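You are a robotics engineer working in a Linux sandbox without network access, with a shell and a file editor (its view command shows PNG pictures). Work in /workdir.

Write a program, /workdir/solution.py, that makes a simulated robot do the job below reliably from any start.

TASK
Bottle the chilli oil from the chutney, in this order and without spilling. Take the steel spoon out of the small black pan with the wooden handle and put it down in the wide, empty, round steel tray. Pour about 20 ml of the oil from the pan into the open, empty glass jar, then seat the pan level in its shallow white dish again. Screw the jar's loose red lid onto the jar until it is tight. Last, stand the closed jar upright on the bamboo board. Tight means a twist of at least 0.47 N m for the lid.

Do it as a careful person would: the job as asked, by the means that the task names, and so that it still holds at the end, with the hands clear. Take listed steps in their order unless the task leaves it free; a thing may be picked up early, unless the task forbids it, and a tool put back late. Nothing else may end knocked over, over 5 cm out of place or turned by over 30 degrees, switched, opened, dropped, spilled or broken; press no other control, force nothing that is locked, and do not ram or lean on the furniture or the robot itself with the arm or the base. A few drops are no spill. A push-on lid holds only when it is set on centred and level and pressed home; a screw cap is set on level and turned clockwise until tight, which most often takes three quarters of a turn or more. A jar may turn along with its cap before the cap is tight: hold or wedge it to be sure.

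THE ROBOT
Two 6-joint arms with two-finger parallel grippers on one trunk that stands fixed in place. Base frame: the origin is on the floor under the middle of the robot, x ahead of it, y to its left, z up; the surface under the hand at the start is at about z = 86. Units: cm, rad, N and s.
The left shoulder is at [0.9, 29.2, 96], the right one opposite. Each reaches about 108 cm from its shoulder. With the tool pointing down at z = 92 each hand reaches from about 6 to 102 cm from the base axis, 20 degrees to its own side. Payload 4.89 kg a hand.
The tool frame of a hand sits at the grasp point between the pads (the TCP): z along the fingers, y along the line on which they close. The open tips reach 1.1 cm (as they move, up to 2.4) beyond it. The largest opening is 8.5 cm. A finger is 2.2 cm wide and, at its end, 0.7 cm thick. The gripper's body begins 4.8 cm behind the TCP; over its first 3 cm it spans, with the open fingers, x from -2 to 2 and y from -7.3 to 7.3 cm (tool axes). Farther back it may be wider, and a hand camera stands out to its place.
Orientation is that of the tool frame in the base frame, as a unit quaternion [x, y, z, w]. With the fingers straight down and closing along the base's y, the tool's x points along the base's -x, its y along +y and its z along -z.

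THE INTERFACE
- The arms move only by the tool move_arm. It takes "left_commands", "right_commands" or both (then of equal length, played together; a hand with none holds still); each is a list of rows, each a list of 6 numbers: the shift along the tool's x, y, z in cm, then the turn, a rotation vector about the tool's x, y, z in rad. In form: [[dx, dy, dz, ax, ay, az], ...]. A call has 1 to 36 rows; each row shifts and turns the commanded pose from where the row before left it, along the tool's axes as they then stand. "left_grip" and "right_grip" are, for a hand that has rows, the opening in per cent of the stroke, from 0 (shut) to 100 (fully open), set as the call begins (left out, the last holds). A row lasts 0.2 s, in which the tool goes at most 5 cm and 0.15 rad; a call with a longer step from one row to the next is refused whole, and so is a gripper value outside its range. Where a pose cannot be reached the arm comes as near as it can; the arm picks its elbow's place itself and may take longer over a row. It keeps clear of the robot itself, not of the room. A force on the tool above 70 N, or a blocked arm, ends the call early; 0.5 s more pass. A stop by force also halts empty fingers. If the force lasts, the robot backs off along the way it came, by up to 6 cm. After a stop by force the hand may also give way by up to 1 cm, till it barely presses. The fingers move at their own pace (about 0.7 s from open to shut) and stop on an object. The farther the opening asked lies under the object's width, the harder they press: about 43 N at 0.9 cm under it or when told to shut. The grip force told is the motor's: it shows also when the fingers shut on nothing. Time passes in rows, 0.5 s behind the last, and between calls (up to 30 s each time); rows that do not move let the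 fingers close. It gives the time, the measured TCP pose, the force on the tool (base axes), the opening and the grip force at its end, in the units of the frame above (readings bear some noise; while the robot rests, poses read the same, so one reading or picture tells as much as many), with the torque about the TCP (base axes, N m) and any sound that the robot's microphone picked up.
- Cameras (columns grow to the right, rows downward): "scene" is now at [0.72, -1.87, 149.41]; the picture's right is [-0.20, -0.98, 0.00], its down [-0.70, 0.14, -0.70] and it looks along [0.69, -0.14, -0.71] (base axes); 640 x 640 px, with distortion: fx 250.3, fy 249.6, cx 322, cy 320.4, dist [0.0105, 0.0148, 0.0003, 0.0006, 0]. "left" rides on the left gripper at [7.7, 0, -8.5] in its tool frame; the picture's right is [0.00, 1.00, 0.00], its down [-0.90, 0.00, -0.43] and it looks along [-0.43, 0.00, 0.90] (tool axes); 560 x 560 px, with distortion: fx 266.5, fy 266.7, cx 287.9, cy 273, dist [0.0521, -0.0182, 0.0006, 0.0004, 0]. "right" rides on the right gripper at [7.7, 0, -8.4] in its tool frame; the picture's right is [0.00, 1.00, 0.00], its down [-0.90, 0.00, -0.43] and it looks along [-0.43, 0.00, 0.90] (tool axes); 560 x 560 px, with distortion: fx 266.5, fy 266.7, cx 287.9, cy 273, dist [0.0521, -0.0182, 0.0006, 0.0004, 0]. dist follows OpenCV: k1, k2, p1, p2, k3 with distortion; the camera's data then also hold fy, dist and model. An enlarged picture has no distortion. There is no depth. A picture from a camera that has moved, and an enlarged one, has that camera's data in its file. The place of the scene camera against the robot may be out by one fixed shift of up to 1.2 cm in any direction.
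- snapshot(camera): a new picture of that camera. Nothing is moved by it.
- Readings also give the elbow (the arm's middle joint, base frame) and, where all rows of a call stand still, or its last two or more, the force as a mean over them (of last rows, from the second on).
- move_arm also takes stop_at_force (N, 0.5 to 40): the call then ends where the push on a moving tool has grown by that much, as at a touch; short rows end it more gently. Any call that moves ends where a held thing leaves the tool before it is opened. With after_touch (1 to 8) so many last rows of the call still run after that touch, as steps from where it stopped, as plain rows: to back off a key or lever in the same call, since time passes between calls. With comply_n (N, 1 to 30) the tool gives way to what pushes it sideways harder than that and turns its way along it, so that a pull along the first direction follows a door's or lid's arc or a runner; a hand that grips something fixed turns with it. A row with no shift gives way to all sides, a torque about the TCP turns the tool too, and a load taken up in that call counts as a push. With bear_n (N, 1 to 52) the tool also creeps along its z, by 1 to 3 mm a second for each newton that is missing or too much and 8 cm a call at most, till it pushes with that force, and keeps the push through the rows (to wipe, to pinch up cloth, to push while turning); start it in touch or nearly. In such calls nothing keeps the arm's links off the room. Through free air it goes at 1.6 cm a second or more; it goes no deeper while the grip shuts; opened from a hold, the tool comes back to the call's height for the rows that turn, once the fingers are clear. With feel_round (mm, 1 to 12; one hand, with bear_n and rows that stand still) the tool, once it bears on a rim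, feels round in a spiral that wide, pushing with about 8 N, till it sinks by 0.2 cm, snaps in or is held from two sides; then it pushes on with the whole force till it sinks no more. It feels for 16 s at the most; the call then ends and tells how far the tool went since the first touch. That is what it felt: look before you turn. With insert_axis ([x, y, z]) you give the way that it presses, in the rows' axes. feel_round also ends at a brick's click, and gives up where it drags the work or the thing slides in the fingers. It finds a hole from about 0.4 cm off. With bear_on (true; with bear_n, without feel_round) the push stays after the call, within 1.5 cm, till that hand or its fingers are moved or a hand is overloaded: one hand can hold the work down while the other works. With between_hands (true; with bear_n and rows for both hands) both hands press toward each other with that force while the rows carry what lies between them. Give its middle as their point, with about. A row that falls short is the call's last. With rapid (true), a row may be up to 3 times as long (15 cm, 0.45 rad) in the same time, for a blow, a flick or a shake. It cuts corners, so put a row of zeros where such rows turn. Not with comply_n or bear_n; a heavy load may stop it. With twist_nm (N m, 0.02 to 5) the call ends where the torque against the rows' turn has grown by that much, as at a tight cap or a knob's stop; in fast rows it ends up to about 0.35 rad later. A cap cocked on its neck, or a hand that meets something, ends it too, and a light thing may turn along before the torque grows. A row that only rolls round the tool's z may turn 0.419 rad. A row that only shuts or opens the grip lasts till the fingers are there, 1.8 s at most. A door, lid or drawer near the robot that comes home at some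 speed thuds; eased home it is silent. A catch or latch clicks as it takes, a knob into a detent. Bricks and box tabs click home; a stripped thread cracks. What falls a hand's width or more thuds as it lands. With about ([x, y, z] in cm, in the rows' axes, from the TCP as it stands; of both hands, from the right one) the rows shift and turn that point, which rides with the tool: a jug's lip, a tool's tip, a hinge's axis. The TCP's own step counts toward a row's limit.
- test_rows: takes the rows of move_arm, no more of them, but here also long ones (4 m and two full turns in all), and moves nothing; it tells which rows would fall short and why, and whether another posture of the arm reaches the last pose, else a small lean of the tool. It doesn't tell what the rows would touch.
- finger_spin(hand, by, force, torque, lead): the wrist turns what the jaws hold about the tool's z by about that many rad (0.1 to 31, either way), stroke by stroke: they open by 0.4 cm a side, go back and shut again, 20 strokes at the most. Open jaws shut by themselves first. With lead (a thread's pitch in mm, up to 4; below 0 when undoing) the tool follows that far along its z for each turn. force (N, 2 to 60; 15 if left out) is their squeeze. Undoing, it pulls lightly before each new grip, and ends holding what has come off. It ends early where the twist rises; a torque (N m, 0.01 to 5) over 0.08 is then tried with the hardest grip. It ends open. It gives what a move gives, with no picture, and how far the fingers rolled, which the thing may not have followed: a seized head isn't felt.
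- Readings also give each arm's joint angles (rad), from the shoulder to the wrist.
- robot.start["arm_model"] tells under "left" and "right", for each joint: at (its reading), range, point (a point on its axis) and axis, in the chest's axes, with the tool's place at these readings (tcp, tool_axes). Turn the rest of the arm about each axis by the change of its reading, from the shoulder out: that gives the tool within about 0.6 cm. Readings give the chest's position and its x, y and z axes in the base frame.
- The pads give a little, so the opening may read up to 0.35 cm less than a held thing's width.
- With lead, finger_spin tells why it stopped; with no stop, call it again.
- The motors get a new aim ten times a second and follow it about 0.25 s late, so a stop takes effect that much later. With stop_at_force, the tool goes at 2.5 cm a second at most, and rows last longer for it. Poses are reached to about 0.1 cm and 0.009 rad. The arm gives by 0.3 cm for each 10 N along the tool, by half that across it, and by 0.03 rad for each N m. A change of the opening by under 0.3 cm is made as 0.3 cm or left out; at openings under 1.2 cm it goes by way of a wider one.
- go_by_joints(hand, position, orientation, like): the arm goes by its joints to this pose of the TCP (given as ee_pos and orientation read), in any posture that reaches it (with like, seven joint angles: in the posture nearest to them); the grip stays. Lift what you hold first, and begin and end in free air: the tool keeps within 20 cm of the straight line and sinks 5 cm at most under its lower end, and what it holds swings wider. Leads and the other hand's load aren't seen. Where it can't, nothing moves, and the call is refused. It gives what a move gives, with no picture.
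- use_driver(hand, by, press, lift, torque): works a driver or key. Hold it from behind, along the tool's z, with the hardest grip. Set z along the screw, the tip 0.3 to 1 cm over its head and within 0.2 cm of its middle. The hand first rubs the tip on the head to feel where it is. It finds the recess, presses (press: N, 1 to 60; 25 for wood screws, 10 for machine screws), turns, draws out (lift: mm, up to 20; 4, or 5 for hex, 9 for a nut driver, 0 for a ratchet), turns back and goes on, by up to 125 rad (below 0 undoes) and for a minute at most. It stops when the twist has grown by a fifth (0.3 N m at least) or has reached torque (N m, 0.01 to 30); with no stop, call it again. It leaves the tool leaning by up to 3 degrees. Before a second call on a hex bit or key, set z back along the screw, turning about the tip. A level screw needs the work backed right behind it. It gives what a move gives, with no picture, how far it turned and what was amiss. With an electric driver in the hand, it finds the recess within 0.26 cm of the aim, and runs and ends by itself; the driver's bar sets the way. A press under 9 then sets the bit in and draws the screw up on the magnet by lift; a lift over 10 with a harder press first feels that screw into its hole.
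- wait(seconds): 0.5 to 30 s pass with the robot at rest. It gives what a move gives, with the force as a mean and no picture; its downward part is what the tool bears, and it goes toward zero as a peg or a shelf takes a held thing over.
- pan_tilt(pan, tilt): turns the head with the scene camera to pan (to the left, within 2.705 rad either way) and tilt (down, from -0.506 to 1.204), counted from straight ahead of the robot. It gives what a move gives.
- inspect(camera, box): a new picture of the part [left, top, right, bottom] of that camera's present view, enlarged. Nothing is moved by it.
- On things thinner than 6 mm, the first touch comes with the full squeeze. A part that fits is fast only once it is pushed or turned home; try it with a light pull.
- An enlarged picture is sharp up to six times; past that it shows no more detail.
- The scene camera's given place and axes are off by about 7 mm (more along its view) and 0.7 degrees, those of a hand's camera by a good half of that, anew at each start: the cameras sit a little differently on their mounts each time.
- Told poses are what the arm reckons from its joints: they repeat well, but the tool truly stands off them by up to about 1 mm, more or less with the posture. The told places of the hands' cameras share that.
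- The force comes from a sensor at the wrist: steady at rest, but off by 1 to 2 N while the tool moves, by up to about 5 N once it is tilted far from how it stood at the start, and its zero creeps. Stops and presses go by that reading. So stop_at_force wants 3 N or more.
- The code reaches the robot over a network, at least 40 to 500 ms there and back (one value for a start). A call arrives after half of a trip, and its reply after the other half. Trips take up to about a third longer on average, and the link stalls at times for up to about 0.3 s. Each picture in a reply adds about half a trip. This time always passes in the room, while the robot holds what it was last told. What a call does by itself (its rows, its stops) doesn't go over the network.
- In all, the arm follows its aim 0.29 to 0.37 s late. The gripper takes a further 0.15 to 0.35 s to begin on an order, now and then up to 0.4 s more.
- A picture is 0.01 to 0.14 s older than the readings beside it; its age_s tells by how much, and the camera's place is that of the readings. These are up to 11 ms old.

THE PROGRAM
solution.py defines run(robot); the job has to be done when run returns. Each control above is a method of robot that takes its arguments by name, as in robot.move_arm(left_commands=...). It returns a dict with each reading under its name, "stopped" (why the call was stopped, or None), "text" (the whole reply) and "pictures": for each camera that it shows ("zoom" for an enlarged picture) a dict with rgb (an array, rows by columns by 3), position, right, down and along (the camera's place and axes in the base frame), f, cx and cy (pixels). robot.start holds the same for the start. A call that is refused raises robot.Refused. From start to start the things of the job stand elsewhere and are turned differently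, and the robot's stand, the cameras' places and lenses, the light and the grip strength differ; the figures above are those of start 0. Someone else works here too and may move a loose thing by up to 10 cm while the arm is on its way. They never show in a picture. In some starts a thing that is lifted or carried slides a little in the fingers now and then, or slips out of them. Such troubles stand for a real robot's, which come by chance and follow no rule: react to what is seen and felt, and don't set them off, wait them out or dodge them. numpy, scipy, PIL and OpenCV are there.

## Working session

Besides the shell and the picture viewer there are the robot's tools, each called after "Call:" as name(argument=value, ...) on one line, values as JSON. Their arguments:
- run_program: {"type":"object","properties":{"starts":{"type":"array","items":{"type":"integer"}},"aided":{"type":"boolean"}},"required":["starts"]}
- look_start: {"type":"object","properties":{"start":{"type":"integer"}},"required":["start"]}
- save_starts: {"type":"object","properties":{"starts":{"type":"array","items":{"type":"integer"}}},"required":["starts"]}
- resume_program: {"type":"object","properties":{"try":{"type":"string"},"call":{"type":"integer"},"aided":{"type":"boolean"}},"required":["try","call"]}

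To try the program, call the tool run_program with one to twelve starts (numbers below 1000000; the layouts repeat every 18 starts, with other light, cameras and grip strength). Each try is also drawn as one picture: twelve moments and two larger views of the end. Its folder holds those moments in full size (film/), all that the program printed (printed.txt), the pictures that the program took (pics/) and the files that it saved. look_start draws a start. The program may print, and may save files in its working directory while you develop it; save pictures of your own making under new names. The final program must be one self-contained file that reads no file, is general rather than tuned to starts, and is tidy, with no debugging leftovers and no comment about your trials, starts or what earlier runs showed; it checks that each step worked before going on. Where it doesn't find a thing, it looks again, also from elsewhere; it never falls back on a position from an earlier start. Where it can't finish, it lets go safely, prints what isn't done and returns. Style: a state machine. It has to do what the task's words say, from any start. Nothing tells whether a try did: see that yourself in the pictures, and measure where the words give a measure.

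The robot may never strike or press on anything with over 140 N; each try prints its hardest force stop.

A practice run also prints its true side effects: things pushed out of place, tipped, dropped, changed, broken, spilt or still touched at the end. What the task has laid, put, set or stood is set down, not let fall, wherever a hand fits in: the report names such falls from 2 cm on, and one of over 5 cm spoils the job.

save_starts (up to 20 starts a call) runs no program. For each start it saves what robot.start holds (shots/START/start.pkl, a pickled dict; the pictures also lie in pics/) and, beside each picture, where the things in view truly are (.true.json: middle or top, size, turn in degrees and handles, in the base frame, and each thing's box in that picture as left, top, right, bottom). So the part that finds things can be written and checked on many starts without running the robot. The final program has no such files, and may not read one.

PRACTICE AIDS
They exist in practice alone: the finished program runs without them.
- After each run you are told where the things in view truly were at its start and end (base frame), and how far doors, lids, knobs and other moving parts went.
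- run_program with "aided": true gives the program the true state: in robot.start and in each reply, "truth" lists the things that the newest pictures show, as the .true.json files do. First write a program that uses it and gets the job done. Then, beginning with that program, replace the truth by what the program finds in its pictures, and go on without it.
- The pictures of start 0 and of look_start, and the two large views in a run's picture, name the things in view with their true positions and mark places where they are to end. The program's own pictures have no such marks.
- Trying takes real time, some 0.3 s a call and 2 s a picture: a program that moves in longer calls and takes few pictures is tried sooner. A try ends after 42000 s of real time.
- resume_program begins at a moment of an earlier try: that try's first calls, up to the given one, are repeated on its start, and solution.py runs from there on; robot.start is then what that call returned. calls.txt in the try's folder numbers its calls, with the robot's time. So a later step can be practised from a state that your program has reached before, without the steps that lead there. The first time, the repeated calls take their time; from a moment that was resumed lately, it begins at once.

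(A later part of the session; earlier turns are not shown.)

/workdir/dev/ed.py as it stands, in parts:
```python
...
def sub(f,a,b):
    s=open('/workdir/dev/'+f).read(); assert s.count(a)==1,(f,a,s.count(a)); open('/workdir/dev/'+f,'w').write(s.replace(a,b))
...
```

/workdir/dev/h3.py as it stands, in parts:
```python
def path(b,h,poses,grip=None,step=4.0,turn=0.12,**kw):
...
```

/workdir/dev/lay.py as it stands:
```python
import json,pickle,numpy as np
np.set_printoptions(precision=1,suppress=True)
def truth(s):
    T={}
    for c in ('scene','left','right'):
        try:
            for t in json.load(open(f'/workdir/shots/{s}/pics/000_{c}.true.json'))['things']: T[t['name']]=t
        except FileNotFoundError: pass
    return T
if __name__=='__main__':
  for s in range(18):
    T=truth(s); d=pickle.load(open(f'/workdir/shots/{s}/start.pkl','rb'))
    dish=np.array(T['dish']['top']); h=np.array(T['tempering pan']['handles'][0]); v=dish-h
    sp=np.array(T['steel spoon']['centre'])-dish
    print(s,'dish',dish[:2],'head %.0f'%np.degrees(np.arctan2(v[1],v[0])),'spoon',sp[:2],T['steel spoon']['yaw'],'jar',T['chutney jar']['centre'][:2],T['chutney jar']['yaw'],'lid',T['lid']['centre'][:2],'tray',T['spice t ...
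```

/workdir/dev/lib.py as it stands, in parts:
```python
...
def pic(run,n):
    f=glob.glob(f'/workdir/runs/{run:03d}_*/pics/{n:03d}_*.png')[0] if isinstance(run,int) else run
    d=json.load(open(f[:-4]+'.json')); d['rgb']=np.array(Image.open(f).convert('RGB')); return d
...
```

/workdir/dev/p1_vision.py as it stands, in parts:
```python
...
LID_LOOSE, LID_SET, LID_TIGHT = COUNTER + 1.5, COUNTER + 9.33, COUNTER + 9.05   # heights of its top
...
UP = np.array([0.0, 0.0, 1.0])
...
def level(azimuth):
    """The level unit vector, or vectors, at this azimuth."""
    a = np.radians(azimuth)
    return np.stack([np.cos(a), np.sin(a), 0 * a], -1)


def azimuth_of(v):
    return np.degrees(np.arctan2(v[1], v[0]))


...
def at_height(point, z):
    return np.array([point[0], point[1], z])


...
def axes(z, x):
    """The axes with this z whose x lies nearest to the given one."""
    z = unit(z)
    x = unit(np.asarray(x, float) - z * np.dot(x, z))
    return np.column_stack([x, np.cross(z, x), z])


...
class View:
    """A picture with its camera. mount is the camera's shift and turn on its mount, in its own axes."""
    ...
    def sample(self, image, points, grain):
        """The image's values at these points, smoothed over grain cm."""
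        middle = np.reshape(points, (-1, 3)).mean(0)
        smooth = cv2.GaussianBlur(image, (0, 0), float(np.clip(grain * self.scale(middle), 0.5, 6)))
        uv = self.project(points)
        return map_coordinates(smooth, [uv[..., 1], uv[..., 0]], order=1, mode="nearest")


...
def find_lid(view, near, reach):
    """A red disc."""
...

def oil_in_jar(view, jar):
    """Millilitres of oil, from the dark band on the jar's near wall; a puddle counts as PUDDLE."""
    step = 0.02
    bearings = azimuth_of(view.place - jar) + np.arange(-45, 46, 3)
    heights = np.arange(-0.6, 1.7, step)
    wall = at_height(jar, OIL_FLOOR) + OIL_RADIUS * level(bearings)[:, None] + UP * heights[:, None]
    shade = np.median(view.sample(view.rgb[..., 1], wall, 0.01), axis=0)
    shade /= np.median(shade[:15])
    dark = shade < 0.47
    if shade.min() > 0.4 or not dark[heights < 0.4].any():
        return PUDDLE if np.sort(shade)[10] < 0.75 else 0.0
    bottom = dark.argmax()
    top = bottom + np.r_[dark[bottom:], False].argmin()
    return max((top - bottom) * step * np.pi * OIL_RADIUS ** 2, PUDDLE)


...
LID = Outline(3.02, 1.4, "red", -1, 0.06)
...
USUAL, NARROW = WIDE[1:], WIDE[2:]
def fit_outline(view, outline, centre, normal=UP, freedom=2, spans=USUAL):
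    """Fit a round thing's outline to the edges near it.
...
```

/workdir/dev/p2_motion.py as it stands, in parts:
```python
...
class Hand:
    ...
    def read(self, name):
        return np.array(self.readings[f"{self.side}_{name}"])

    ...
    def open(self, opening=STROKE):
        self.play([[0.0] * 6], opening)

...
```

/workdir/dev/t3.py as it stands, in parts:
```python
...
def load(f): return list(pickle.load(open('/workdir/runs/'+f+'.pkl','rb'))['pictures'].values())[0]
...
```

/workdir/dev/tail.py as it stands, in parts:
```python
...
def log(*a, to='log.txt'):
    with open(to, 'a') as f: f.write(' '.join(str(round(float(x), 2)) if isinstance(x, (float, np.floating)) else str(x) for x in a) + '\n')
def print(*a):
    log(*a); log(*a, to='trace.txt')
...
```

```bash
cd /workdir/runs && cat 025_start2/printed.txt | tail -20; grep -n "" 025_start2/trace.txt | sed -n '/take_lid/,$p' | cut -c1-200 | head -120
```

```text
217:  269 s  take_lid
218:       places {'pan': [82.7, -0.2, 94.3], 'jar': [56.3, -10.2, 93.3], 'lid': [54.5, 24.0, 87.5], 'tray': [45.8, -28.0, 87.6], 'spoon': [83.3, -10.2, 97.4], 'dish': [82.5, -0.2, 90.6]} tilt 54.01
219:       219 273.2 L 8 [ 62.3   23.93 100.47] F [ 0.2 -0.3  0.3] Tz 0.04 w 8.51 0.1 
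220:       fit_outline lid 2 [52.02 22.   87.5 ] d [0.02 0.   0.  ] tilt 0.0 share 1.0
221:       fit_outline lid 3 [52.04 22.02 87.65] d [0.03 0.02 0.15] tilt 0.0 share 1.0
222:       222 274.9 L 3 [ 59.73  22.01 100.67] F [0.3 0.  0.3] Tz 0.01 w 8.51 0.1 
223:       fit_outline lid 2 [51.99 21.94 87.65] d [-0.05 -0.08  0.  ] tilt 0.0 share 1.0
224:       fit_outline lid 3 [51.99 21.94 87.63] d [-0.   -0.   -0.02] tilt 0.0 share 1.0
225:       225 276.1 L 1 [59.67 22.   99.62] F [0.  0.  0.4] Tz 0.03 w 8.51 0.0 
226:       fit_outline lid 2 [51.99 21.97 87.63] d [-0.01  0.03  0.  ] tilt 0.0 share 1.0
227:       fit_outline lid 3 [51.99 21.97 87.63] d [0. 0. 0.] tilt 0.0 share 1.0
228:       227 277.9 L 4 [51.96 21.89 91.05] F [-0.2  0.   0.5] Tz 0.03 w 8.51 0.0 
229:       fit_outline lid 2 [51.87 21.96 87.63] d [ 0.13 -0.01  0.  ] tilt 0.0 share 0.86
230:       fit_outline lid 3 [51.93 21.96 87.48] d [ 0.06 -0.01 -0.15] tilt 0.0 share 1.0
231:       229 280.1 L 4 [51.99 21.93 87.99] F [0.  0.2 0. ] Tz 0.02 w 8.51 0.0 
232:       230 282.3 L 1 [51.98 21.92 88.01] F [0.  0.2 0.2] Tz 0.03 w 6.12 43.2 
233:       231 283.9 L 4 [51.89 22.   90.46] F [ 0.1  0.  -0.3] Tz 0.01 w 6.12 43.2 
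234:  284 s  set_lid
235:       places {'pan': [82.7, -0.2, 94.3], 'jar': [56.3, -10.2, 93.3], 'lid': [51.9, 22.0, 87.5], 'tray': [45.8, -28.0, 87.6], 'spoon': [83.3, -10.2, 97.4], 'dish': [82.5, -0.2, 90.6]} tilt 54.01
236:   DROP at [ 56.66   9.48 101.97]
237:         the left hand stopped: dropped on purpose
238:  292 s  set_lid
239:       places {'pan': [82.7, -0.2, 94.3], 'jar': [56.3, -10.2, 93.3], 'lid': [51.9, 22.0, 87.5], 'tray': [45.8, -28.0, 87.6], 'spoon': [83.3, -10.2, 97.4], 'dish': [82.5, -0.2, 90.6]} tilt 54.01
240:  294 s  check_lid
241:       places {'pan': [82.7, -0.2, 94.3], 'jar': [56.3, -10.2, 93.3], 'lid': [51.9, 22.0, 87.5], 'tray': [45.8, -28.0, 87.6], 'spoon': [83.3, -10.2, 97.4], 'dish': [82.5, -0.2, 90.6]} tilt 54.01
242:       240 298.9 L 8 [ 63.94 -10.28 101.22] F [0.2 0.1 0.4] Tz 0.01 w 8.51 0.1 
243:  299 s  take_lid
244:       places {'pan': [82.7, -0.2, 94.3], 'jar': [56.3, -10.2, 93.3], 'lid': [56.7, 9.5, 87.5], 'tray': [45.8, -28.0, 87.6], 'spoon': [83.3, -10.2, 97.4], 'dish': [82.5, -0.2, 90.6]} tilt 54.01
245:       244 302.9 L 7 [ 64.32   9.55 100.58] F [0.1 0.  0.5] Tz 0.03 w 8.51 0.1 
246:       fit_outline lid 2 [52.97 16.83 87.5 ] d [ 0.31 -0.17  0.  ] tilt 0.0 share 0.98
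247:       fit_outline lid 3 [53.   16.78 87.63] d [ 0.04 -0.05  0.13] tilt 0.0 share 0.98
248:       247 305.1 L 5 [ 60.64  16.74 100.65] F [ 0.3 -0.1  0.3] Tz 0.03 w 8.51 0.1 
249:       fit_outline lid 2 [52.93 16.81 87.63] d [ 0.43 -0.22  0.  ] tilt 0.0 share 1.0
250:       fit_outline lid 3 [52.94 16.81 87.73] d [0.01 0.   0.09] tilt 0.0 share 1.0
251:       250 306.3 L 1 [60.61 16.84 99.71] F [ 0.2 -0.2  0.5] Tz 0.02 w 8.51 0.0 
252:       fit_outline lid 2 [52.92 16.87 87.73] d [ 0.23 -0.2   0.  ] tilt 0.0 share 1.0
253:       fit_outline lid 3 [52.92 16.86 87.71] d [-0.   -0.   -0.01] tilt 0.0 share 1.0
254:       252 308.1 L 4 [52.94 16.82 91.24] F [ 0.1 -0.2  0.4] Tz 0.04 w 8.51 0.0 
255:       fit_outline lid 2 [52.76 16.86 87.71] d [ 0.09 -0.25  0.  ] tilt 0.0 share 0.52
256:       fit_outline lid 3 [52.83 16.86 87.49] d [ 0.07  0.   -0.22] tilt 0.0 share 0.99
257:       254 310.4 L 5 [52.8  16.86 87.92] F [ 0.2 -0.1  0.3] Tz 0.01 w 8.51 0.0 
258:       255 312.6 L 1 [52.84 16.87 87.92] F [0.  0.  0.4] Tz 0.03 w 6.05 43.4 
259:       256 314.1 L 4 [52.83 16.88 90.44] F [ 0.3  0.  -0.5] Tz 0.02 w 6.05 43.9 
260:  314 s  set_lid
261:       places {'pan': [82.7, -0.2, 94.3], 'jar': [56.3, -10.2, 93.3], 'lid': [52.8, 16.9, 87.5], 'tray': [45.8, -28.0, 87.6], 'spoon': [83.3, -10.2, 97.4], 'dish': [82.5, -0.2, 90.6]} tilt 54.01
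262:       259 321.2 L 23 [ 64.23 -10.19  99.13] F [0.3 0.2 0.3] Tz 0.03 w 6.05 42.6 
263:       fit_outline ring 2 [ 56.06 -10.13  93.27] d [-0.   0.1  0. ] tilt 0.0 share 0.92
264:       fit_outline lid 5 [ 64.26 -10.22  98.64] d [ 0.03 -0.03 -0.04] tilt 0.76 share 0.9
265:       261 323.1 L 5 [ 55.97 -10.09  98.9 ] F [0.4 0.1 0.1] Tz 0.01 w 6.05 43.1 
266:       fit_outline lid 3 [ 56.02 -10.1   98.41] d [0.02 0.03 0.  ] tilt 0.0 share 0.72
267:       263 324.5 L 2 [ 56.07 -10.11  97.26] F [0.4 0.  0.5] Tz 0.02 w 6.05 42.5 
268:       264 326.4 L 12 [ 56.07 -10.09  96.73] F [ 0.4 -0.3  0.6] Tz 0.03 w 6.05 42.5 stopped in row 6 (left hand): the force on the tool changed by as much as w
269:       265 343.7 L 1 [56.07 -9.83 96.73] F [-1.8  0.   4.1] Tz 0.01 w 6.05 43.5 
270:         the lid did not slip over the jar's neck
271:  344 s  set_lid
272:       places {'pan': [82.7, -0.2, 94.3], 'jar': [56.1, -10.1, 93.3], 'lid': [52.8, 16.9, 87.5], 'tray': [45.8, -28.0, 87.6], 'spoon': [83.3, -10.2, 97.4], 'dish': [82.5, -0.2, 90.6]} tilt 54.01
273:       268 348.0 L 9 [ 63.81 -10.02  99.19] F [-0.1 -0.2  0.4] Tz 0.02 w 6.05 43.0 
274:       fit_outline ring 2 [ 56.37 -10.24  93.27] d [ 0.06 -0.1   0.  ] tilt 0.0 share 0.97
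275:       fit_outline lid 5 [ 63.88 -10.05  98.68] d [ 0.07 -0.03 -0.06] tilt 0.43 share 0.91
276:       270 349.8 L 4 [ 56.3  -10.18  98.7 ] F [ 0.3  0.1 -0.2] Tz 0.02 w 6.05 42.9 
277:       fit_outline lid 3 [ 56.36 -10.18  98.25] d [-0.01  0.03  0.06] tilt 0.0 share 0.74
278:       272 351.1 L 2 [ 56.23 -10.32  97.31] F [ 0.2 -0.3  0.3] Tz 0.02 w 6.05 42.7 
279:       273 353.0 L 12 [ 56.29 -10.3   96.72] F [ 0.4 -0.3  0.8] Tz 0.0 w 6.05 43.1 stopped in row 6 (left hand): the force on the tool changed by as much as w
280:       274 370.3 L 1 [ 55.98 -10.28  96.76] F [-0.7 -1.6  6.6] Tz 0.03 w 6.05 43.2 
281:         the lid did not slip over the jar's neck
282:  370 s  set_lid
283:       places {'pan': [82.7, -0.2, 94.3], 'jar': [56.4, -10.2, 93.3], 'lid': [52.8, 16.9, 87.5], 'tray': [45.8, -28.0, 87.6], 'spoon': [83.3, -10.2, 97.4], 'dish': [82.5, -0.2, 90.6]} tilt 54.01
284:       277 374.8 L 10 [ 64.12 -10.07  99.03] F [ 0.2 -0.1  0.3] Tz 0.02 w 6.05 43.7 
285:       fit_outline ring 2 [ 56.8  -10.63  93.27] d [-0.07 -0.14  0.  ] tilt 0.0 share 0.99
286:       fit_outline lid 5 [ 64.17 -10.11  98.54] d [ 0.05 -0.04 -0.04] tilt 0.95 share 0.92
287:       279 376.6 L 4 [ 56.67 -10.62  98.87] F [ 0.6 -0.3  0. ] Tz 0.01 w 6.05 43.1 
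288:       fit_outline lid 3 [ 56.72 -10.61  98.42] d [0.   0.05 0.03] tilt 0.0 share 0.72
289:       281 377.9 L 2 [ 56.73 -10.6   97.25] F [ 0.2 -0.1  0.2] Tz 0.02 w 6.05 42.1 
290:       282 379.8 L 12 [ 56.73 -10.61  96.73] F [0.3 0.  1.1] Tz 0.02 w 6.05 43.0 stopped in row 6 (left hand): the force on the tool changed by as much as w
291:       283 397.2 L 1 [ 56.39 -10.6   96.74] F [0.4 1.  6. ] Tz 0.05 w 6.05 42.5 
292:         the lid did not slip over the jar's neck
293:  397 s  set_lid
294:       places {'pan': [82.7, -0.2, 94.3], 'jar': [56.8, -10.6, 93.3], 'lid': [52.8, 16.9, 87.5], 'tray': [45.8, -28.0, 87.6], 'spoon': [83.3, -10.2, 97.4], 'dish': [82.5, -0.2, 90.6]} tilt 54.01
295:       286 401.9 L 10 [ 64.51 -10.48  99.08] F [0.3 0.  0.2] Tz 0.03 w 6.05 42.4 
296:       fit_outline ring 2 [ 57.15 -11.04  93.27] d [0.1  0.09 0.  ] tilt 0.0 share 1.0
297:       fit_outline lid 5 [ 64.56 -10.48  98.55] d [ 0.05  0.   -0.08] tilt 0.8 share 0.89
298:       288 403.7 L 4 [ 57.14 -11.08  98.77] F [0.3 0.1 0. ] Tz 0.02 w 6.05 42.8 
299:       fit_outline lid 3 [ 57.15 -11.11  98.31] d [-0.04 -0.04  0.07] tilt 0.0 share 0.72
300:       290 405.1 L 2 [ 57.14 -10.98  97.36] F [0.4 0.  0.5] Tz 0.02 w 6.05 42.4 
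301:       291 407.0 L 12 [ 57.14 -10.99  96.77] F [0.2 0.2 0.8] Tz 0.03 w 6.05 42.6 stopped in row 6 (left hand): the force on the tool changed by as much as w
302:       292 424.3 L 1 [ 56.82 -11.1   96.74] F [ 0.8 -1.9  6.1] Tz 0.03 w 6.05 42.6 
303:         the lid did not slip over the jar's neck
304:       294 430.2 L 25 [52.44 17.01 89.32] F [ 0.1 -0.4  0.2] Tz 0.03 w 6.05 42.1 
305:       295 432.8 L 11 [52.52 17.01 87.96] F [-0.2 -0.6  1.2] Tz 0.04 w 6.05 42.4 stopped in row 10 (left hand): the force on the tool changed by as much as 
306:       296 434.2 L 1 [52.51 17.01 87.96] F [-0.4 -0.5  0.4] Tz 0.02 w 8.12 0.0 
307:       298 437.8 L 14 [ 36.06  40.   117.97] F [ 0.7  0.  -0.3] Tz 0.02 w 8.12 0.1 
308:       300 438.9 R 1 [ 54.99 -32.01 111.99] F [ 0.1 -0.2  2.4] Tz 0.02 w 4.67 0.0 
309:Not done: lid tight; jar on the board
```

```bash
cd /workdir/dev && ls ../runs/025_start2/pics | tail -50 | tr '\n' ' '; python mont.py /tmp/m.png 3 520 ../runs/025_start5/pics/100_right.png ../runs/025_start5/pics/087_right.png ../runs/025_start5/pics/112_right.png; cat mont.py
```

```text
213_right.json 213_right.png 216_zoom.json 216_zoom.png 219_zoom.json 219_zoom.png 222_zoom.json 222_zoom.png 225_zoom.json 225_zoom.png 232_right.json 232_right.png 240_right.json 240_right.png 246_left.json 246_left.png 250_left.json 250_left.png 254_left.json 254_left.png 257_left.json 257_left.png 259_left.json 259_left.png 273_left.json 273_left.png 277_left.json 277_left.png 280_left.json 280_left.png 284_left.json 284_left.png 286_left.json 286_left.png 293_left.json 293_left.png 296_left.json 296_left.png 304_left.json 304_left.png 306_left.json 306_left.png 314_left.json 314_left.png 316_left.json 316_left.png 324_left.json 324_left.png 326_left.json 326_left.png import sys
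from PIL import Image
out=sys.argv[1]; cols=int(sys.argv[2]); size=int(sys.argv[3]); fs=sys.argv[4:]
rows=(len(fs)+cols-1)//cols
im=Image.new('RGB',(cols*size,rows*size))
for i,f in enumerate(fs):
    a=Image.open(f).convert('RGB'); k=size/max(a.size); a=a.resize((int(a.size[0]*k),int(a.size[1]*k)),Image.LANCZOS)
    im.paste(a,((i%cols)*size,(i//cols)*size))
im.save(out)
```

View /tmp/m.png

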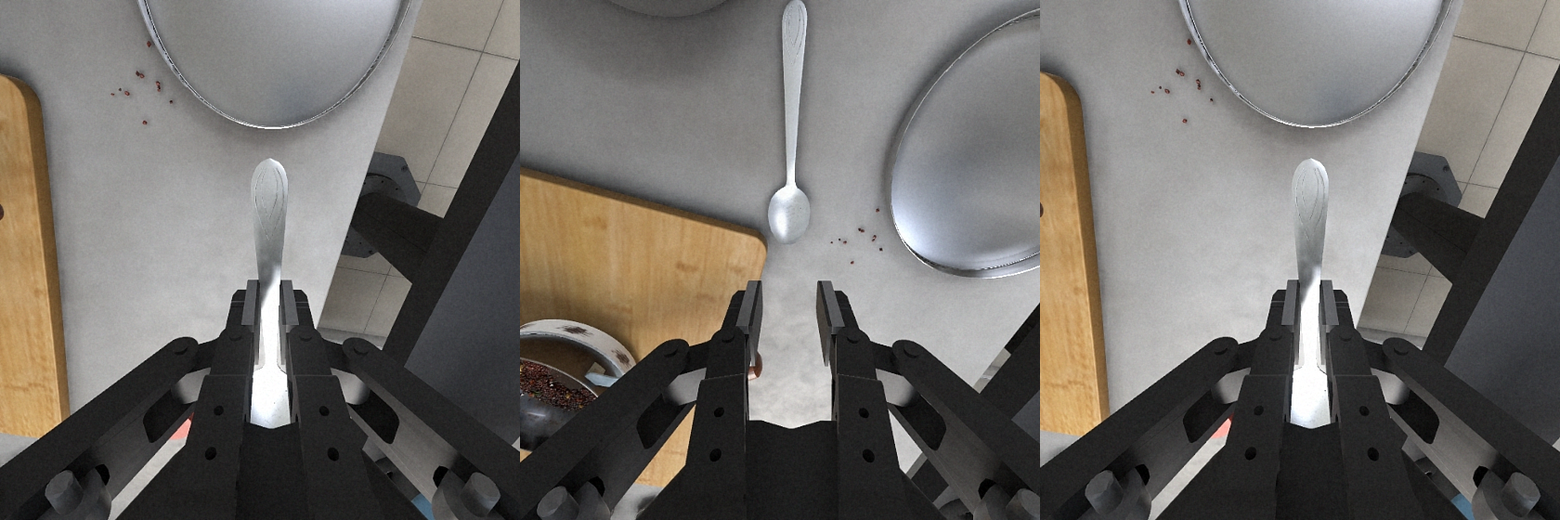

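```bash
cd /workdir/dev && R=../runs/025_start2/pics; python mont.py /tmp/m.png 3 520 $R/254_left.png $R/259_left.png $R/293_left.png $R/277_left.png $R/284_left.png $R/286_left.png
```

```text
(no output)
```

View /tmp/m.png

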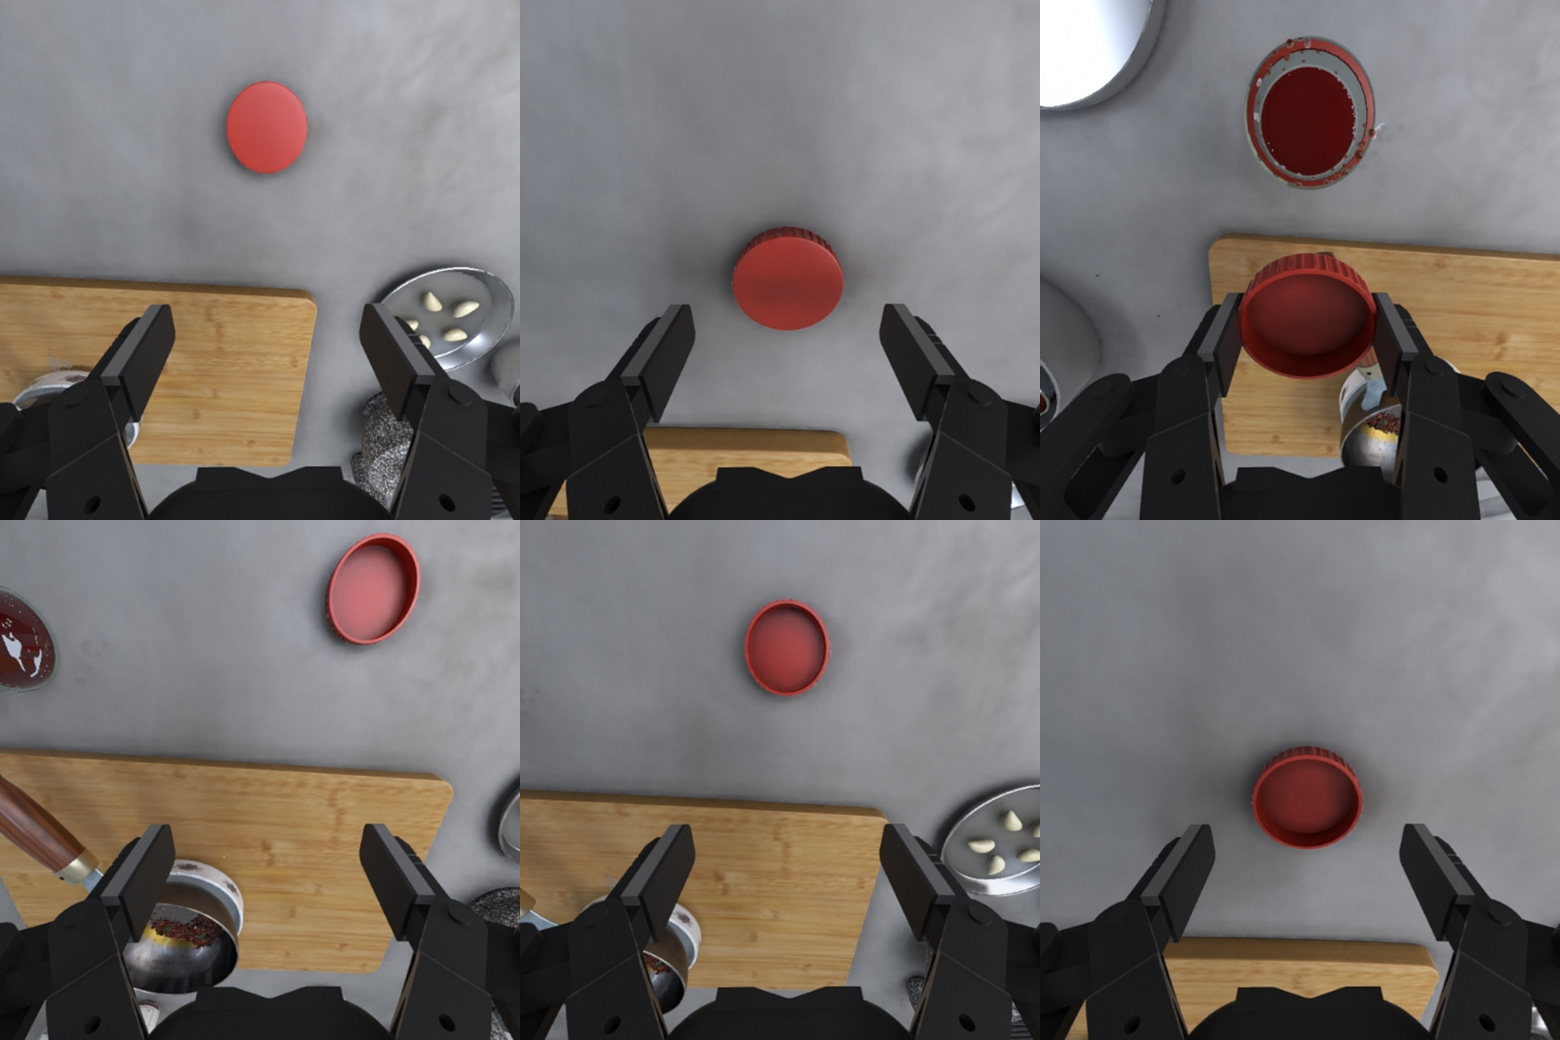

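```bash
cd /workdir/runs && ls -d */ | tr '\n' ' '; echo; for d in 0*_start*; do if [ -f $d/trace.txt ]; then grep -H -B0 "left the tool" $d/trace.txt | grep -v TEXT | grep " [LR] " | cut -c1-170; fi; done; for d in 0*_start*; do if [ ! -f $d/trace.txt ]; then grep -H "left the tool" $d/printed.txt $d/log.txt 2>/dev/null | head -2| cut -c1-200; fi; done
```

```text
002_start0/ 003_start0/ 004_start0/ 005_start0/ 006_start0/ 007_start0/ 008_start0/ 009_start0/ 010_start0/ 011_start0/ 012_start1/ 012_start13/ 012_start5/ 012_start9/ 013_start13/ 014_start0/ 014_start1/ 014_start2/ 014_start5/ 014_start6/ 014_start7/ 015_start0/ 015_start5/ 015_start7/ 016_start10/ 016_start3/ 016_start4/ 016_start8/ 017_start4/ 018_start8/ 019_start8/ 020_start8/ 021_start8/ 022_start8/ 023_start8/ 024_start11/ 024_start12/ 024_start14/ 024_start15/ 024_start16/ 024_start17/ 024_start3/ 025_start14/ 025_start15/ 025_start2/ 025_start5/ 025_start8/ 
014_start5/trace.txt:       54 79.6 R 24 [ 70.5  -18.5  103.61] F [-0.3 -1.   0.1] Tz -0.03 w 0.88 0.0 stopped in row 9 (right hand): the held thing left the tool; the co
014_start6/trace.txt:       178 232.7 L 15 [56.96 27.01 99.22] F [ 0.1  0.6 -1.1] Tz -0.02 w 3.6 2.0 stopped in row 5 (left hand): the held thing left the tool; the comma
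015_start5/trace.txt:       96 142.4 R 17 [ 57.85  -0.43 101.27] F [ 0.  -0.1 -1.6] Tz 0.01 w 0.0 22.8 stopped in row 9 (right hand): the held thing left the tool; the co
016_start10/trace.txt:       59 86.7 R 9 [ 83.28 -10.07 103.12] F [-1.1  0.6  2.1] Tz -0.09 w 0.9 0.0 stopped in row 8 (right hand): the held thing left the tool; the com
016_start8/trace.txt:       256 344.9 L 20 [56.56 -0.4  99.17] F [0.3 0.4 2.6] Tz 0.01 w 0.0 21.7 stopped in row 7 (left hand): the held thing left the tool; the commande
025_start2/trace.txt:       104 140.6 L 13 [ 53.44   9.84 110.66] F [-0.1  0.5 -1.7] Tz -0.02 w 8.51 0.1 stopped in row 3 (right hand): the held thing left the tool; the 
025_start8/trace.txt:       82 112.2 R 20 [ 65.49 -32.29 101.98] F [ 0.2  0.5 -0.2] Tz -0.01 w 0.29 0.0 stopped in row 13 (right hand): the held thing left the tool; the 
012_start1/log.txt:   TEXT 194 ['t: 252.0', "left joints allow a turn about the tool's z of: [1.222, -4.712]", 'stopped in row 6 (left hand): the held thing left the tool; the commanded pose is now th
012_start1/log.txt:         trouble: the left hand stopped: stopped in row 6 (left hand): the held thing left the tool; the commanded pose is now the measured one
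012_start13/log.txt:   TEXT 52 ['t: 63.0', "right joints allow a turn about the tool's z of: [1.571, -4.538]", 'stopped in row 5 (right hand): the held thing left the tool; the commanded pose is now t
012_start13/log.txt:         trouble: the right hand stopped: stopped in row 5 (right hand): the held thing left the tool; the commanded pose is now the measured one
```

```bash
cd /workdir/runs && sed -n '/126 s  watch_jar/,/238 s  seat_pan/p' 025_start2/trace.txt | grep -v places | cut -c1-150 | head -75; grep oil_in 025_start15/trace.txt | tr -d '\n' | sed 's/ *oil_in_jar//g'
```

```text
  126 s  watch_jar
       96 130.9 L 13 [ 56.88   4.02 109.25] F [-0.6  1.1 -1.5] Tz 0.01 w 8.51 0.1 
       fit_outline ring 2 [ 55.98 -10.02  93.27] d [-0.1  -0.03  0.  ] tilt 0.0 share 1.0
   DROP at [70.6  -8.5  96.32]
         the right hand stopped: dropped on purpose
  136 s  watch_jar
  138 s  take_pan
       104 140.6 L 13 [ 53.44   9.84 110.66] F [-0.1  0.5 -1.7] Tz -0.02 w 8.51 0.1 stopped in row 3 (right hand): the held thing left the tool; the c
   TEXT 104 ['t: 140.6', 'stopped in row 3 (right hand): the held thing left the tool; the commanded pose is now the measured one']
         the left hand stopped: stopped in row 3 (right hand): the held thing left the tool; the commanded pose is now the measured one
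  141 s  take_pan
       108 144.4 R 6 [ 62.02 -13.96 103.07] F [-0.5 -0.1  2. ] Tz -0.01 w 4.67 0.0 
       fit_outline pan 2 [84.78  0.96 92.5 ] d [-0.15 -0.05  0.  ] tilt 0.0 share 0.35
       fit_outline pan 5 [82.41  0.04 94.26] d [-2.37 -0.92  1.76] tilt 0.49 share 0.98
       find_handle 216.75
       112 146.3 R 3 [ 64.75 -13.03 102.93] F [-1.  -0.7  2.3] Tz -0.01 w 4.67 0.0 
       fit_outline pan 2 [82.52  0.07 94.26] d [0.11 0.28 0.  ] tilt 0.0 share 0.98
       fit_outline pan 5 [82.48  0.05 94.3 ] d [-0.04 -0.02  0.04] tilt 0.42 share 0.98
       find_handle 216.5
       114 148.9 R 8 [72.94 -7.04 98.3 ] F [-0.4  0.1  2.3] Tz -0.03 w 4.67 0.0 
       fit_outline pan 2 [82.42  0.17 94.3 ] d [0.19 0.37 0.  ] tilt 0.0 share 0.78
       fit_outline pan 5 [82.48  0.2  94.18] d [ 0.05  0.03 -0.12] tilt 0.47 share 1.0
       find_handle 216.5
       116 152.1 R 8 [72.87 -6.93 93.09] F [-0.9 -0.2  2. ] Tz -0.04 w 4.67 0.0 
       117 154.0 R 1 [72.83 -6.92 93.07] F [-0.1  0.4  2.5] Tz 0.1 w 2.37 43.9 
       fit_outline pan 5 [82.49  0.16 94.14] d [ 0.01 -0.04 -0.04] tilt 0.62 share 1.0
       119 155.4 R 2 [72.81 -6.87 94.62] F [-0.2  0.1 -2.1] Tz -0.04 w 2.37 43.5 
       fit_outline pan 5 [82.5   0.16 95.35] d [ 0.02 -0.06 -0.14] tilt 1.6 share 1.0
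       121 156.9 R 3 [72.79 -6.76 96.34] F [-0.3  0.4 -2.6] Tz -0.07 w 2.37 43.1 
       fit_outline pan 5 [82.47  0.22 97.53] d [ 0.02 -0.02 -0.01] tilt 0.76 share 1.0
  157 s  watch_jar
       125 160.4 L 4 [ 55.95   3.99 109.27] F [-0.3  1.2 -1.3] Tz -0.01 w 8.51 0.1 
       fit_outline ring 2 [ 56.   -10.04  93.27] d [ 0.02 -0.03  0.  ] tilt 0.0 share 1.0
       127 165.6 R 21 [ 55.62 -29.06  96.38] F [-0.8  0.2 -1.5] Tz -0.07 w 2.37 43.4 
       fit_outline pan 5 [ 65.18 -21.99  97.37] d [-0.05 -0.05  0.  ] tilt 0.36 share 1.0
       fit_outline ring 2 [55.95 -9.99 93.27] d [-0.05  0.05  0.  ] tilt 0.0 share 1.0
       131 167.9 L 5 [57.67 -0.46 95.  ] F [ 0.   1.7 -1.7] Tz -0.01 w 8.51 0.0 
       132 170.2 L 6 [57.61 -0.49 90.93] F [-0.3  1.3 -1.8] Tz 0.01 w 8.51 0.0 
  170 s  pour
       134 174.2 R 8 [ 50.04 -21.95 100.79] F [ 0.1 -0.4 -2.2] Tz 0.02 w 2.37 43.6 
       fit_outline pan 5 [ 59.61 -14.78 101.89] d [ 0.08  0.03 -0.01] tilt 0.29 share 1.0
       fit_outline ring 2 [ 56.3  -10.19  93.27] d [ 0.36 -0.19  0.  ] tilt 0.0 share 0.39
       137 176.9 R 8 [ 50.36 -22.07 100.76] F [-0.2 -0.7 -1.3] Tz 0.06 w 2.37 43.4 
       fit_outline pan 5 [ 59.67 -14.57 101.61] d [-0.   -0.02 -0.13] tilt 24.21 share 0.99
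       fit_outline ring 2 [ 56.3  -10.21  93.27] d [-0.01 -0.02  0.  ] tilt 0.0 share 0.61
       139 178.3 R 2 [ 50.31 -21.9  100.67] F [ 0.1 -0.7 -0.8] Tz 0.08 w 2.37 43.8 
       oil_in_jar 0.0
       fit_outline pan 5 [ 59.58 -14.38 101.59] d [0.   0.   0.03] tilt 27.24 share 0.99
       fit_outline ring 2 [ 56.31 -10.19  93.27] d [0.02 0.01 0.  ] tilt 0.0 share 0.63
       143 182.2 R 3 [ 50.12 -21.81 100.48] F [ 0.2 -0.7 -0.1] Tz 0.07 w 2.37 43.7 
       oil_in_jar 0.0
       fit_outline pan 5 [ 59.37 -14.23 101.3 ] d [-0.02  0.01 -0.06] tilt 31.16 share 0.99
       fit_outline ring 2 [ 56.29 -10.24  93.27] d [-0.02 -0.05  0.  ] tilt 0.0 share 0.62
       147 185.8 R 2 [ 50.05 -21.68 100.62] F [ 0.3 -0.4 -0.8] Tz 0.05 w 2.37 43.7 
       oil_in_jar 0.0
       fit_outline pan 5 [ 59.28 -14.07 101.47] d [ 0.02 -0.01 -0.02] tilt 34.41 share 0.99
       fit_outline ring 2 [ 56.3  -10.24  93.27] d [0.01 0.   0.  ] tilt 0.0 share 0.65
       151 189.7 R 3 [ 49.96 -21.59 100.66] F [-0.7 -0.7 -0.4] Tz 0.06 w 2.37 43.7 
       oil_in_jar 0.0
       fit_outline pan 5 [ 59.12 -13.95 101.47] d [-0.03 -0.02 -0.  ] tilt 37.86 share 1.0
       fit_outline ring 2 [ 56.29 -10.23  93.27] d [-0.01  0.01  0.  ] tilt 0.0 share 0.66
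       155 193.5 R 3 [ 49.81 -21.4  100.65] F [-0.5 -1.   0. ] Tz 0.1 w 2.37 43.2 
       oil_in_jar 0.0
       fit_outline pan 5 [ 58.98 -13.59 101.44] d [-0.    0.01  0.  ] tilt 41.8 share 0.99
       fit_outline ring 2 [ 56.3  -10.21  93.27] d [0.01 0.02 0.  ] tilt 0.0 share 0.67
       159 197.2 R 2 [ 49.66 -21.16 100.76] F [-0.3 -0.8 -0.2] Tz 0.1 w 2.37 43.4 
       oil_in_jar 0.0
       fit_outline pan 5 [ 58.74 -13.46 101.44] d [-0.01 -0.02 -0.02] tilt 44.81 share 1.0
       fit_outline ring 2 [ 56.29 -10.25  93.27] d [-0.01 -0.05  0.  ] tilt 0.0 share 0.66
       163 201.1 R 3 [ 49.56 -21.07 100.77] F [-0.1 -0.8 -0.1] Tz 0.09 w 2.37 43.6 
       oil_in_jar 9.06
       oil_in_jar 10.45
       oil_in_jar 10.45
       fit_outline pan 5 [ 58.6  -13.31 101.49] d [-0.    0.01  0.  ] tilt 48.68 share 0.97
       fit_outline ring 2 [ 56.31 -10.24  93.27] d [0.01 0.01 0.  ] tilt 0.0 share 0.68
 0.0 0.0 0.0 0.0 0.0 0.0 4.0 8.36 8.36 13.93 14.63 17.42 18.12 20.21 20.21 20.21 20.21
```

```bash
cd /workdir/runs && for d in 025_start2 025_start15 024_start* 016_start10 016_start4 016_start8; do echo -n "$d: "; sed -n '/s  pour/,/s  seat_pan/p' $d/trace.txt | awk '/fit_outline pan/ {for(i=1;i<=NF;i++) if($i=="tilt") t=$(i+1); pend=1} /oil_in_jar/ {if ($2>0) {if (pend) printf " | %s:", t; printf " %.0f", $2}; pend=0}'; echo; done
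```

```text
025_start2:  | 44.81: 9 10 10 | 48.68: 15 15 | 50.72: 16 | 51.94: 18 19 | 53.45: 23 23 23 22
025_start15:  | 44.89: 4 8 8 | 48.39: 14 15 | 51.49: 17 18 | 52.44: 20 20 20 20
024_start11:  | 41.42: 4 4 | 45.4: 6 9 10 10 | 47.96: 14 15 16 | 50.29: 16 | 51.06: 20 20 20 20
024_start12:  | 44.88: 10 8 | 48.57: 10 | 50.75: 17 18 | 53.2: 20 21 20 20 20
024_start14:  | 45.37: 8 8 | 48.49: 12 13 | 51.22: 18 18 | 53.22: 20 20 20 20
024_start15:  | 45.12: 4 4 | 46.16: 15 15 | 51.77: 18 19 | 52.63: 21 20 20 20
024_start16:  | 45.14: 7 8 | 48.27: 14 15 16 | 51.62: 18 19 | 52.41: 20 20 20 20
024_start17:  | 45.1: 12 8 | 48.3: 11 | 50.42: 17 18 18 | 52.92: 20 20 20 20
024_start3:  | 45.12: 10 12 12 | 48.57: 15 15 | 50.37: 18 20 20 20 19 19
016_start10:  | 44.97: 8 12 11 | 48.23: 14 15 | 50.65: 19 20 20 20 20
016_start4:  | 45.03: 11 9 | 48.52: 12 | 50.87: 17 17 | 52.44: 23 16 16 16 | 45.51: 21 20 20 20
016_start8:  | 45.13: 10 10 | 48.68: 17 16 | 50.57: 18 19 | 51.93: 20 19 19 19
```

```bash
cd /workdir/dev && cat lib.py | head -60; cat ed.py; cat cfg.sh
```

```text
import json, glob, time, sys, pickle
sys.path.insert(0,"/workdir/dev")
exec(open('/workdir/dev/p1_vision.py').read()+open('/workdir/dev/p2_motion.py').read()+open('/workdir/dev/p3_job.py').read())
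from PIL import Image
np.set_printoptions(precision=2,suppress=True,linewidth=200)
def pic(run,n):
    f=glob.glob(f'/workdir/runs/{run:03d}_*/pics/{n:03d}_*.png')[0] if isinstance(run,int) else run
    d=json.load(open(f[:-4]+'.json')); d['rgb']=np.array(Image.open(f).convert('RGB')); return d
def mnt(*a): return np.r_[a[:3],np.radians(a[3:])]
def draw(view,pts,col=(0,255,0),k=1,im=None):
    im=cv2.resize(view.picture['rgb'],None,fx=k,fy=k,interpolation=cv2.INTER_CUBIC) if im is None else im
    for u in view.project(np.reshape(pts,(-1,3))): cv2.circle(im,tuple(((u+.5)*k-.5).round().astype(int).tolist()),1,col,-1)
    return im
def circle(c,r,step=6): return c+r*level(np.arange(0,360,step))
def save(ims,f='/tmp/m.png'): Image.fromarray(np.hstack(ims)).save(f)
def V_(run,n,m=np.zeros(6)): return View(pic(glob.glob(f'/workdir/runs/{run}/pics/{n:03d}_*.png')[0],0),m)
def rich(v):
    if isinstance(v, tuple) and v and isinstance(v[0], str) and v[0] == 'NT': return globals()[v[1]](*([rich(x) for x in v[2]] + [45.0] * 3)[:len(globals()[v[1]]._fields)])
    if isinstance(v, dict): return {k: rich(x) for k, x in v.items()}
    return v
def st(run,name,i=0): return rich(pickle.load(open(sorted(glob.glob(f'/workdir/runs/{run}/state_*_{name}.pkl'))[i],'rb')))
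from lay import truth
import re,sys
def sub(f,a,b):
    s=open('/workdir/dev/'+f).read(); assert s.count(a)==1,(f,a,s.count(a)); open('/workdir/dev/'+f,'w').write(s.replace(a,b))
def fn(f,name,new):
    """replace a def (method or function) by name"""
    s=open('/workdir/dev/'+f).read()
    m=re.search(r'^( *)def '+name+r'\(.*?(?=\n+\1(?:def |@|# ---)|\n\n\n|\n*\Z)',s,re.S|re.M); assert m,name
    open('/workdir/dev/'+f,'w').write(s[:m.start()]+new.strip('\n')+s[m.end():])
V,M,J='p1_vision.py','p2_motion.py','p3_job.py'
# cfg.sh "python lines" : build with tail and extra settings
cd /workdir/dev; printf '\n%s\n' "$1" > /tmp/cfg.py; sh build.sh tail.py /tmp/cfg.py
```

```bash
cd /workdir/dev && cat > /tmp/e.py <<'EOF'
import sys; sys.path.insert(0,'/workdir/dev')
from ed import *
sub(V,'''def oil_in_jar(view, jar):''','''def hollow(view, lid):
    """Whether the lid shows its hollow side: a dark band, its far inner wall, within a lighter rim."""
    bearings = azimuth_of(lid - view.place) + np.arange(-60, 61, 5)
    face = lid + np.arange(0.5, 3.01, 0.05)[:, None, None] * level(bearings)
    shade = np.log(np.median(view.sample(view.rgb[..., 0], face, 0.02), axis=1) + 25)
    dip = np.minimum(np.maximum.accumulate(shade), np.maximum.accumulate(shade[::-1])[::-1]) - shade
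    return dip.max()


def oil_in_jar(view, jar):''')
EOF
python /tmp/e.py && cat > /tmp/t.py <<'EOF'
exec(open('/workdir/dev/lib.py').read())
for d in sorted(glob.glob('/workdir/runs/0[12]*_start*')):
    out=[]
    for f in sorted(glob.glob(d+'/pics/*_left.json')):
        j=json.load(open(f))
        if 98.5<j['position'][2]<110 and abs(j['along'][2]+0.9)<0.02 and int(f.split('/')[-1][:3])>100:
            v=View(pic(f[:-5]+'.png',0))
            p=find_lid(v,at_height(v.place+v.axes[:,2]*8,LID_LOOSE),9)
            if p is None: continue
            fit=fit_outline(v,LID,p); fit=fit_outline(v,LID,fit.centre,UP,3,NARROW)
            if fit.share>0.8 and abs(fit.centre[2]-LID_LOOSE)<0.6: out.append(f"{v.place[2]:.0f}:{hollow(v,fit.centre):.2f}")
    if out: print(d.split('/')[-1],*out)
EOF
python /tmp/t.py
```

```text
012_start1 109:0.01 99:0.01 109:0.00
012_start13 109:0.01 109:0.00 99:0.01
012_start9 109:0.01 100:0.00
014_start0 109:0.01 108:0.00 100:0.00
014_start1 109:0.01 108:0.00 100:0.00
014_start6 109:0.01 108:0.02 99:0.00 109:0.01 108:0.03 99:0.01
015_start0 109:0.00 108:0.00 100:0.00
016_start10 109:0.01 108:0.01 100:0.00
016_start4 100:0.00
016_start8 109:0.00 108:0.00 100:0.00
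024_start11 100:0.00
024_start14 109:0.01 109:0.01 108:0.00 100:0.00
024_start15 109:0.01 108:0.00 100:0.01
024_start16 109:0.01 108:0.00 100:0.00
024_start17 100:0.00
024_start3 109:0.01 108:0.01 100:0.01
025_start15 109:0.01 108:0.01 100:0.00
```

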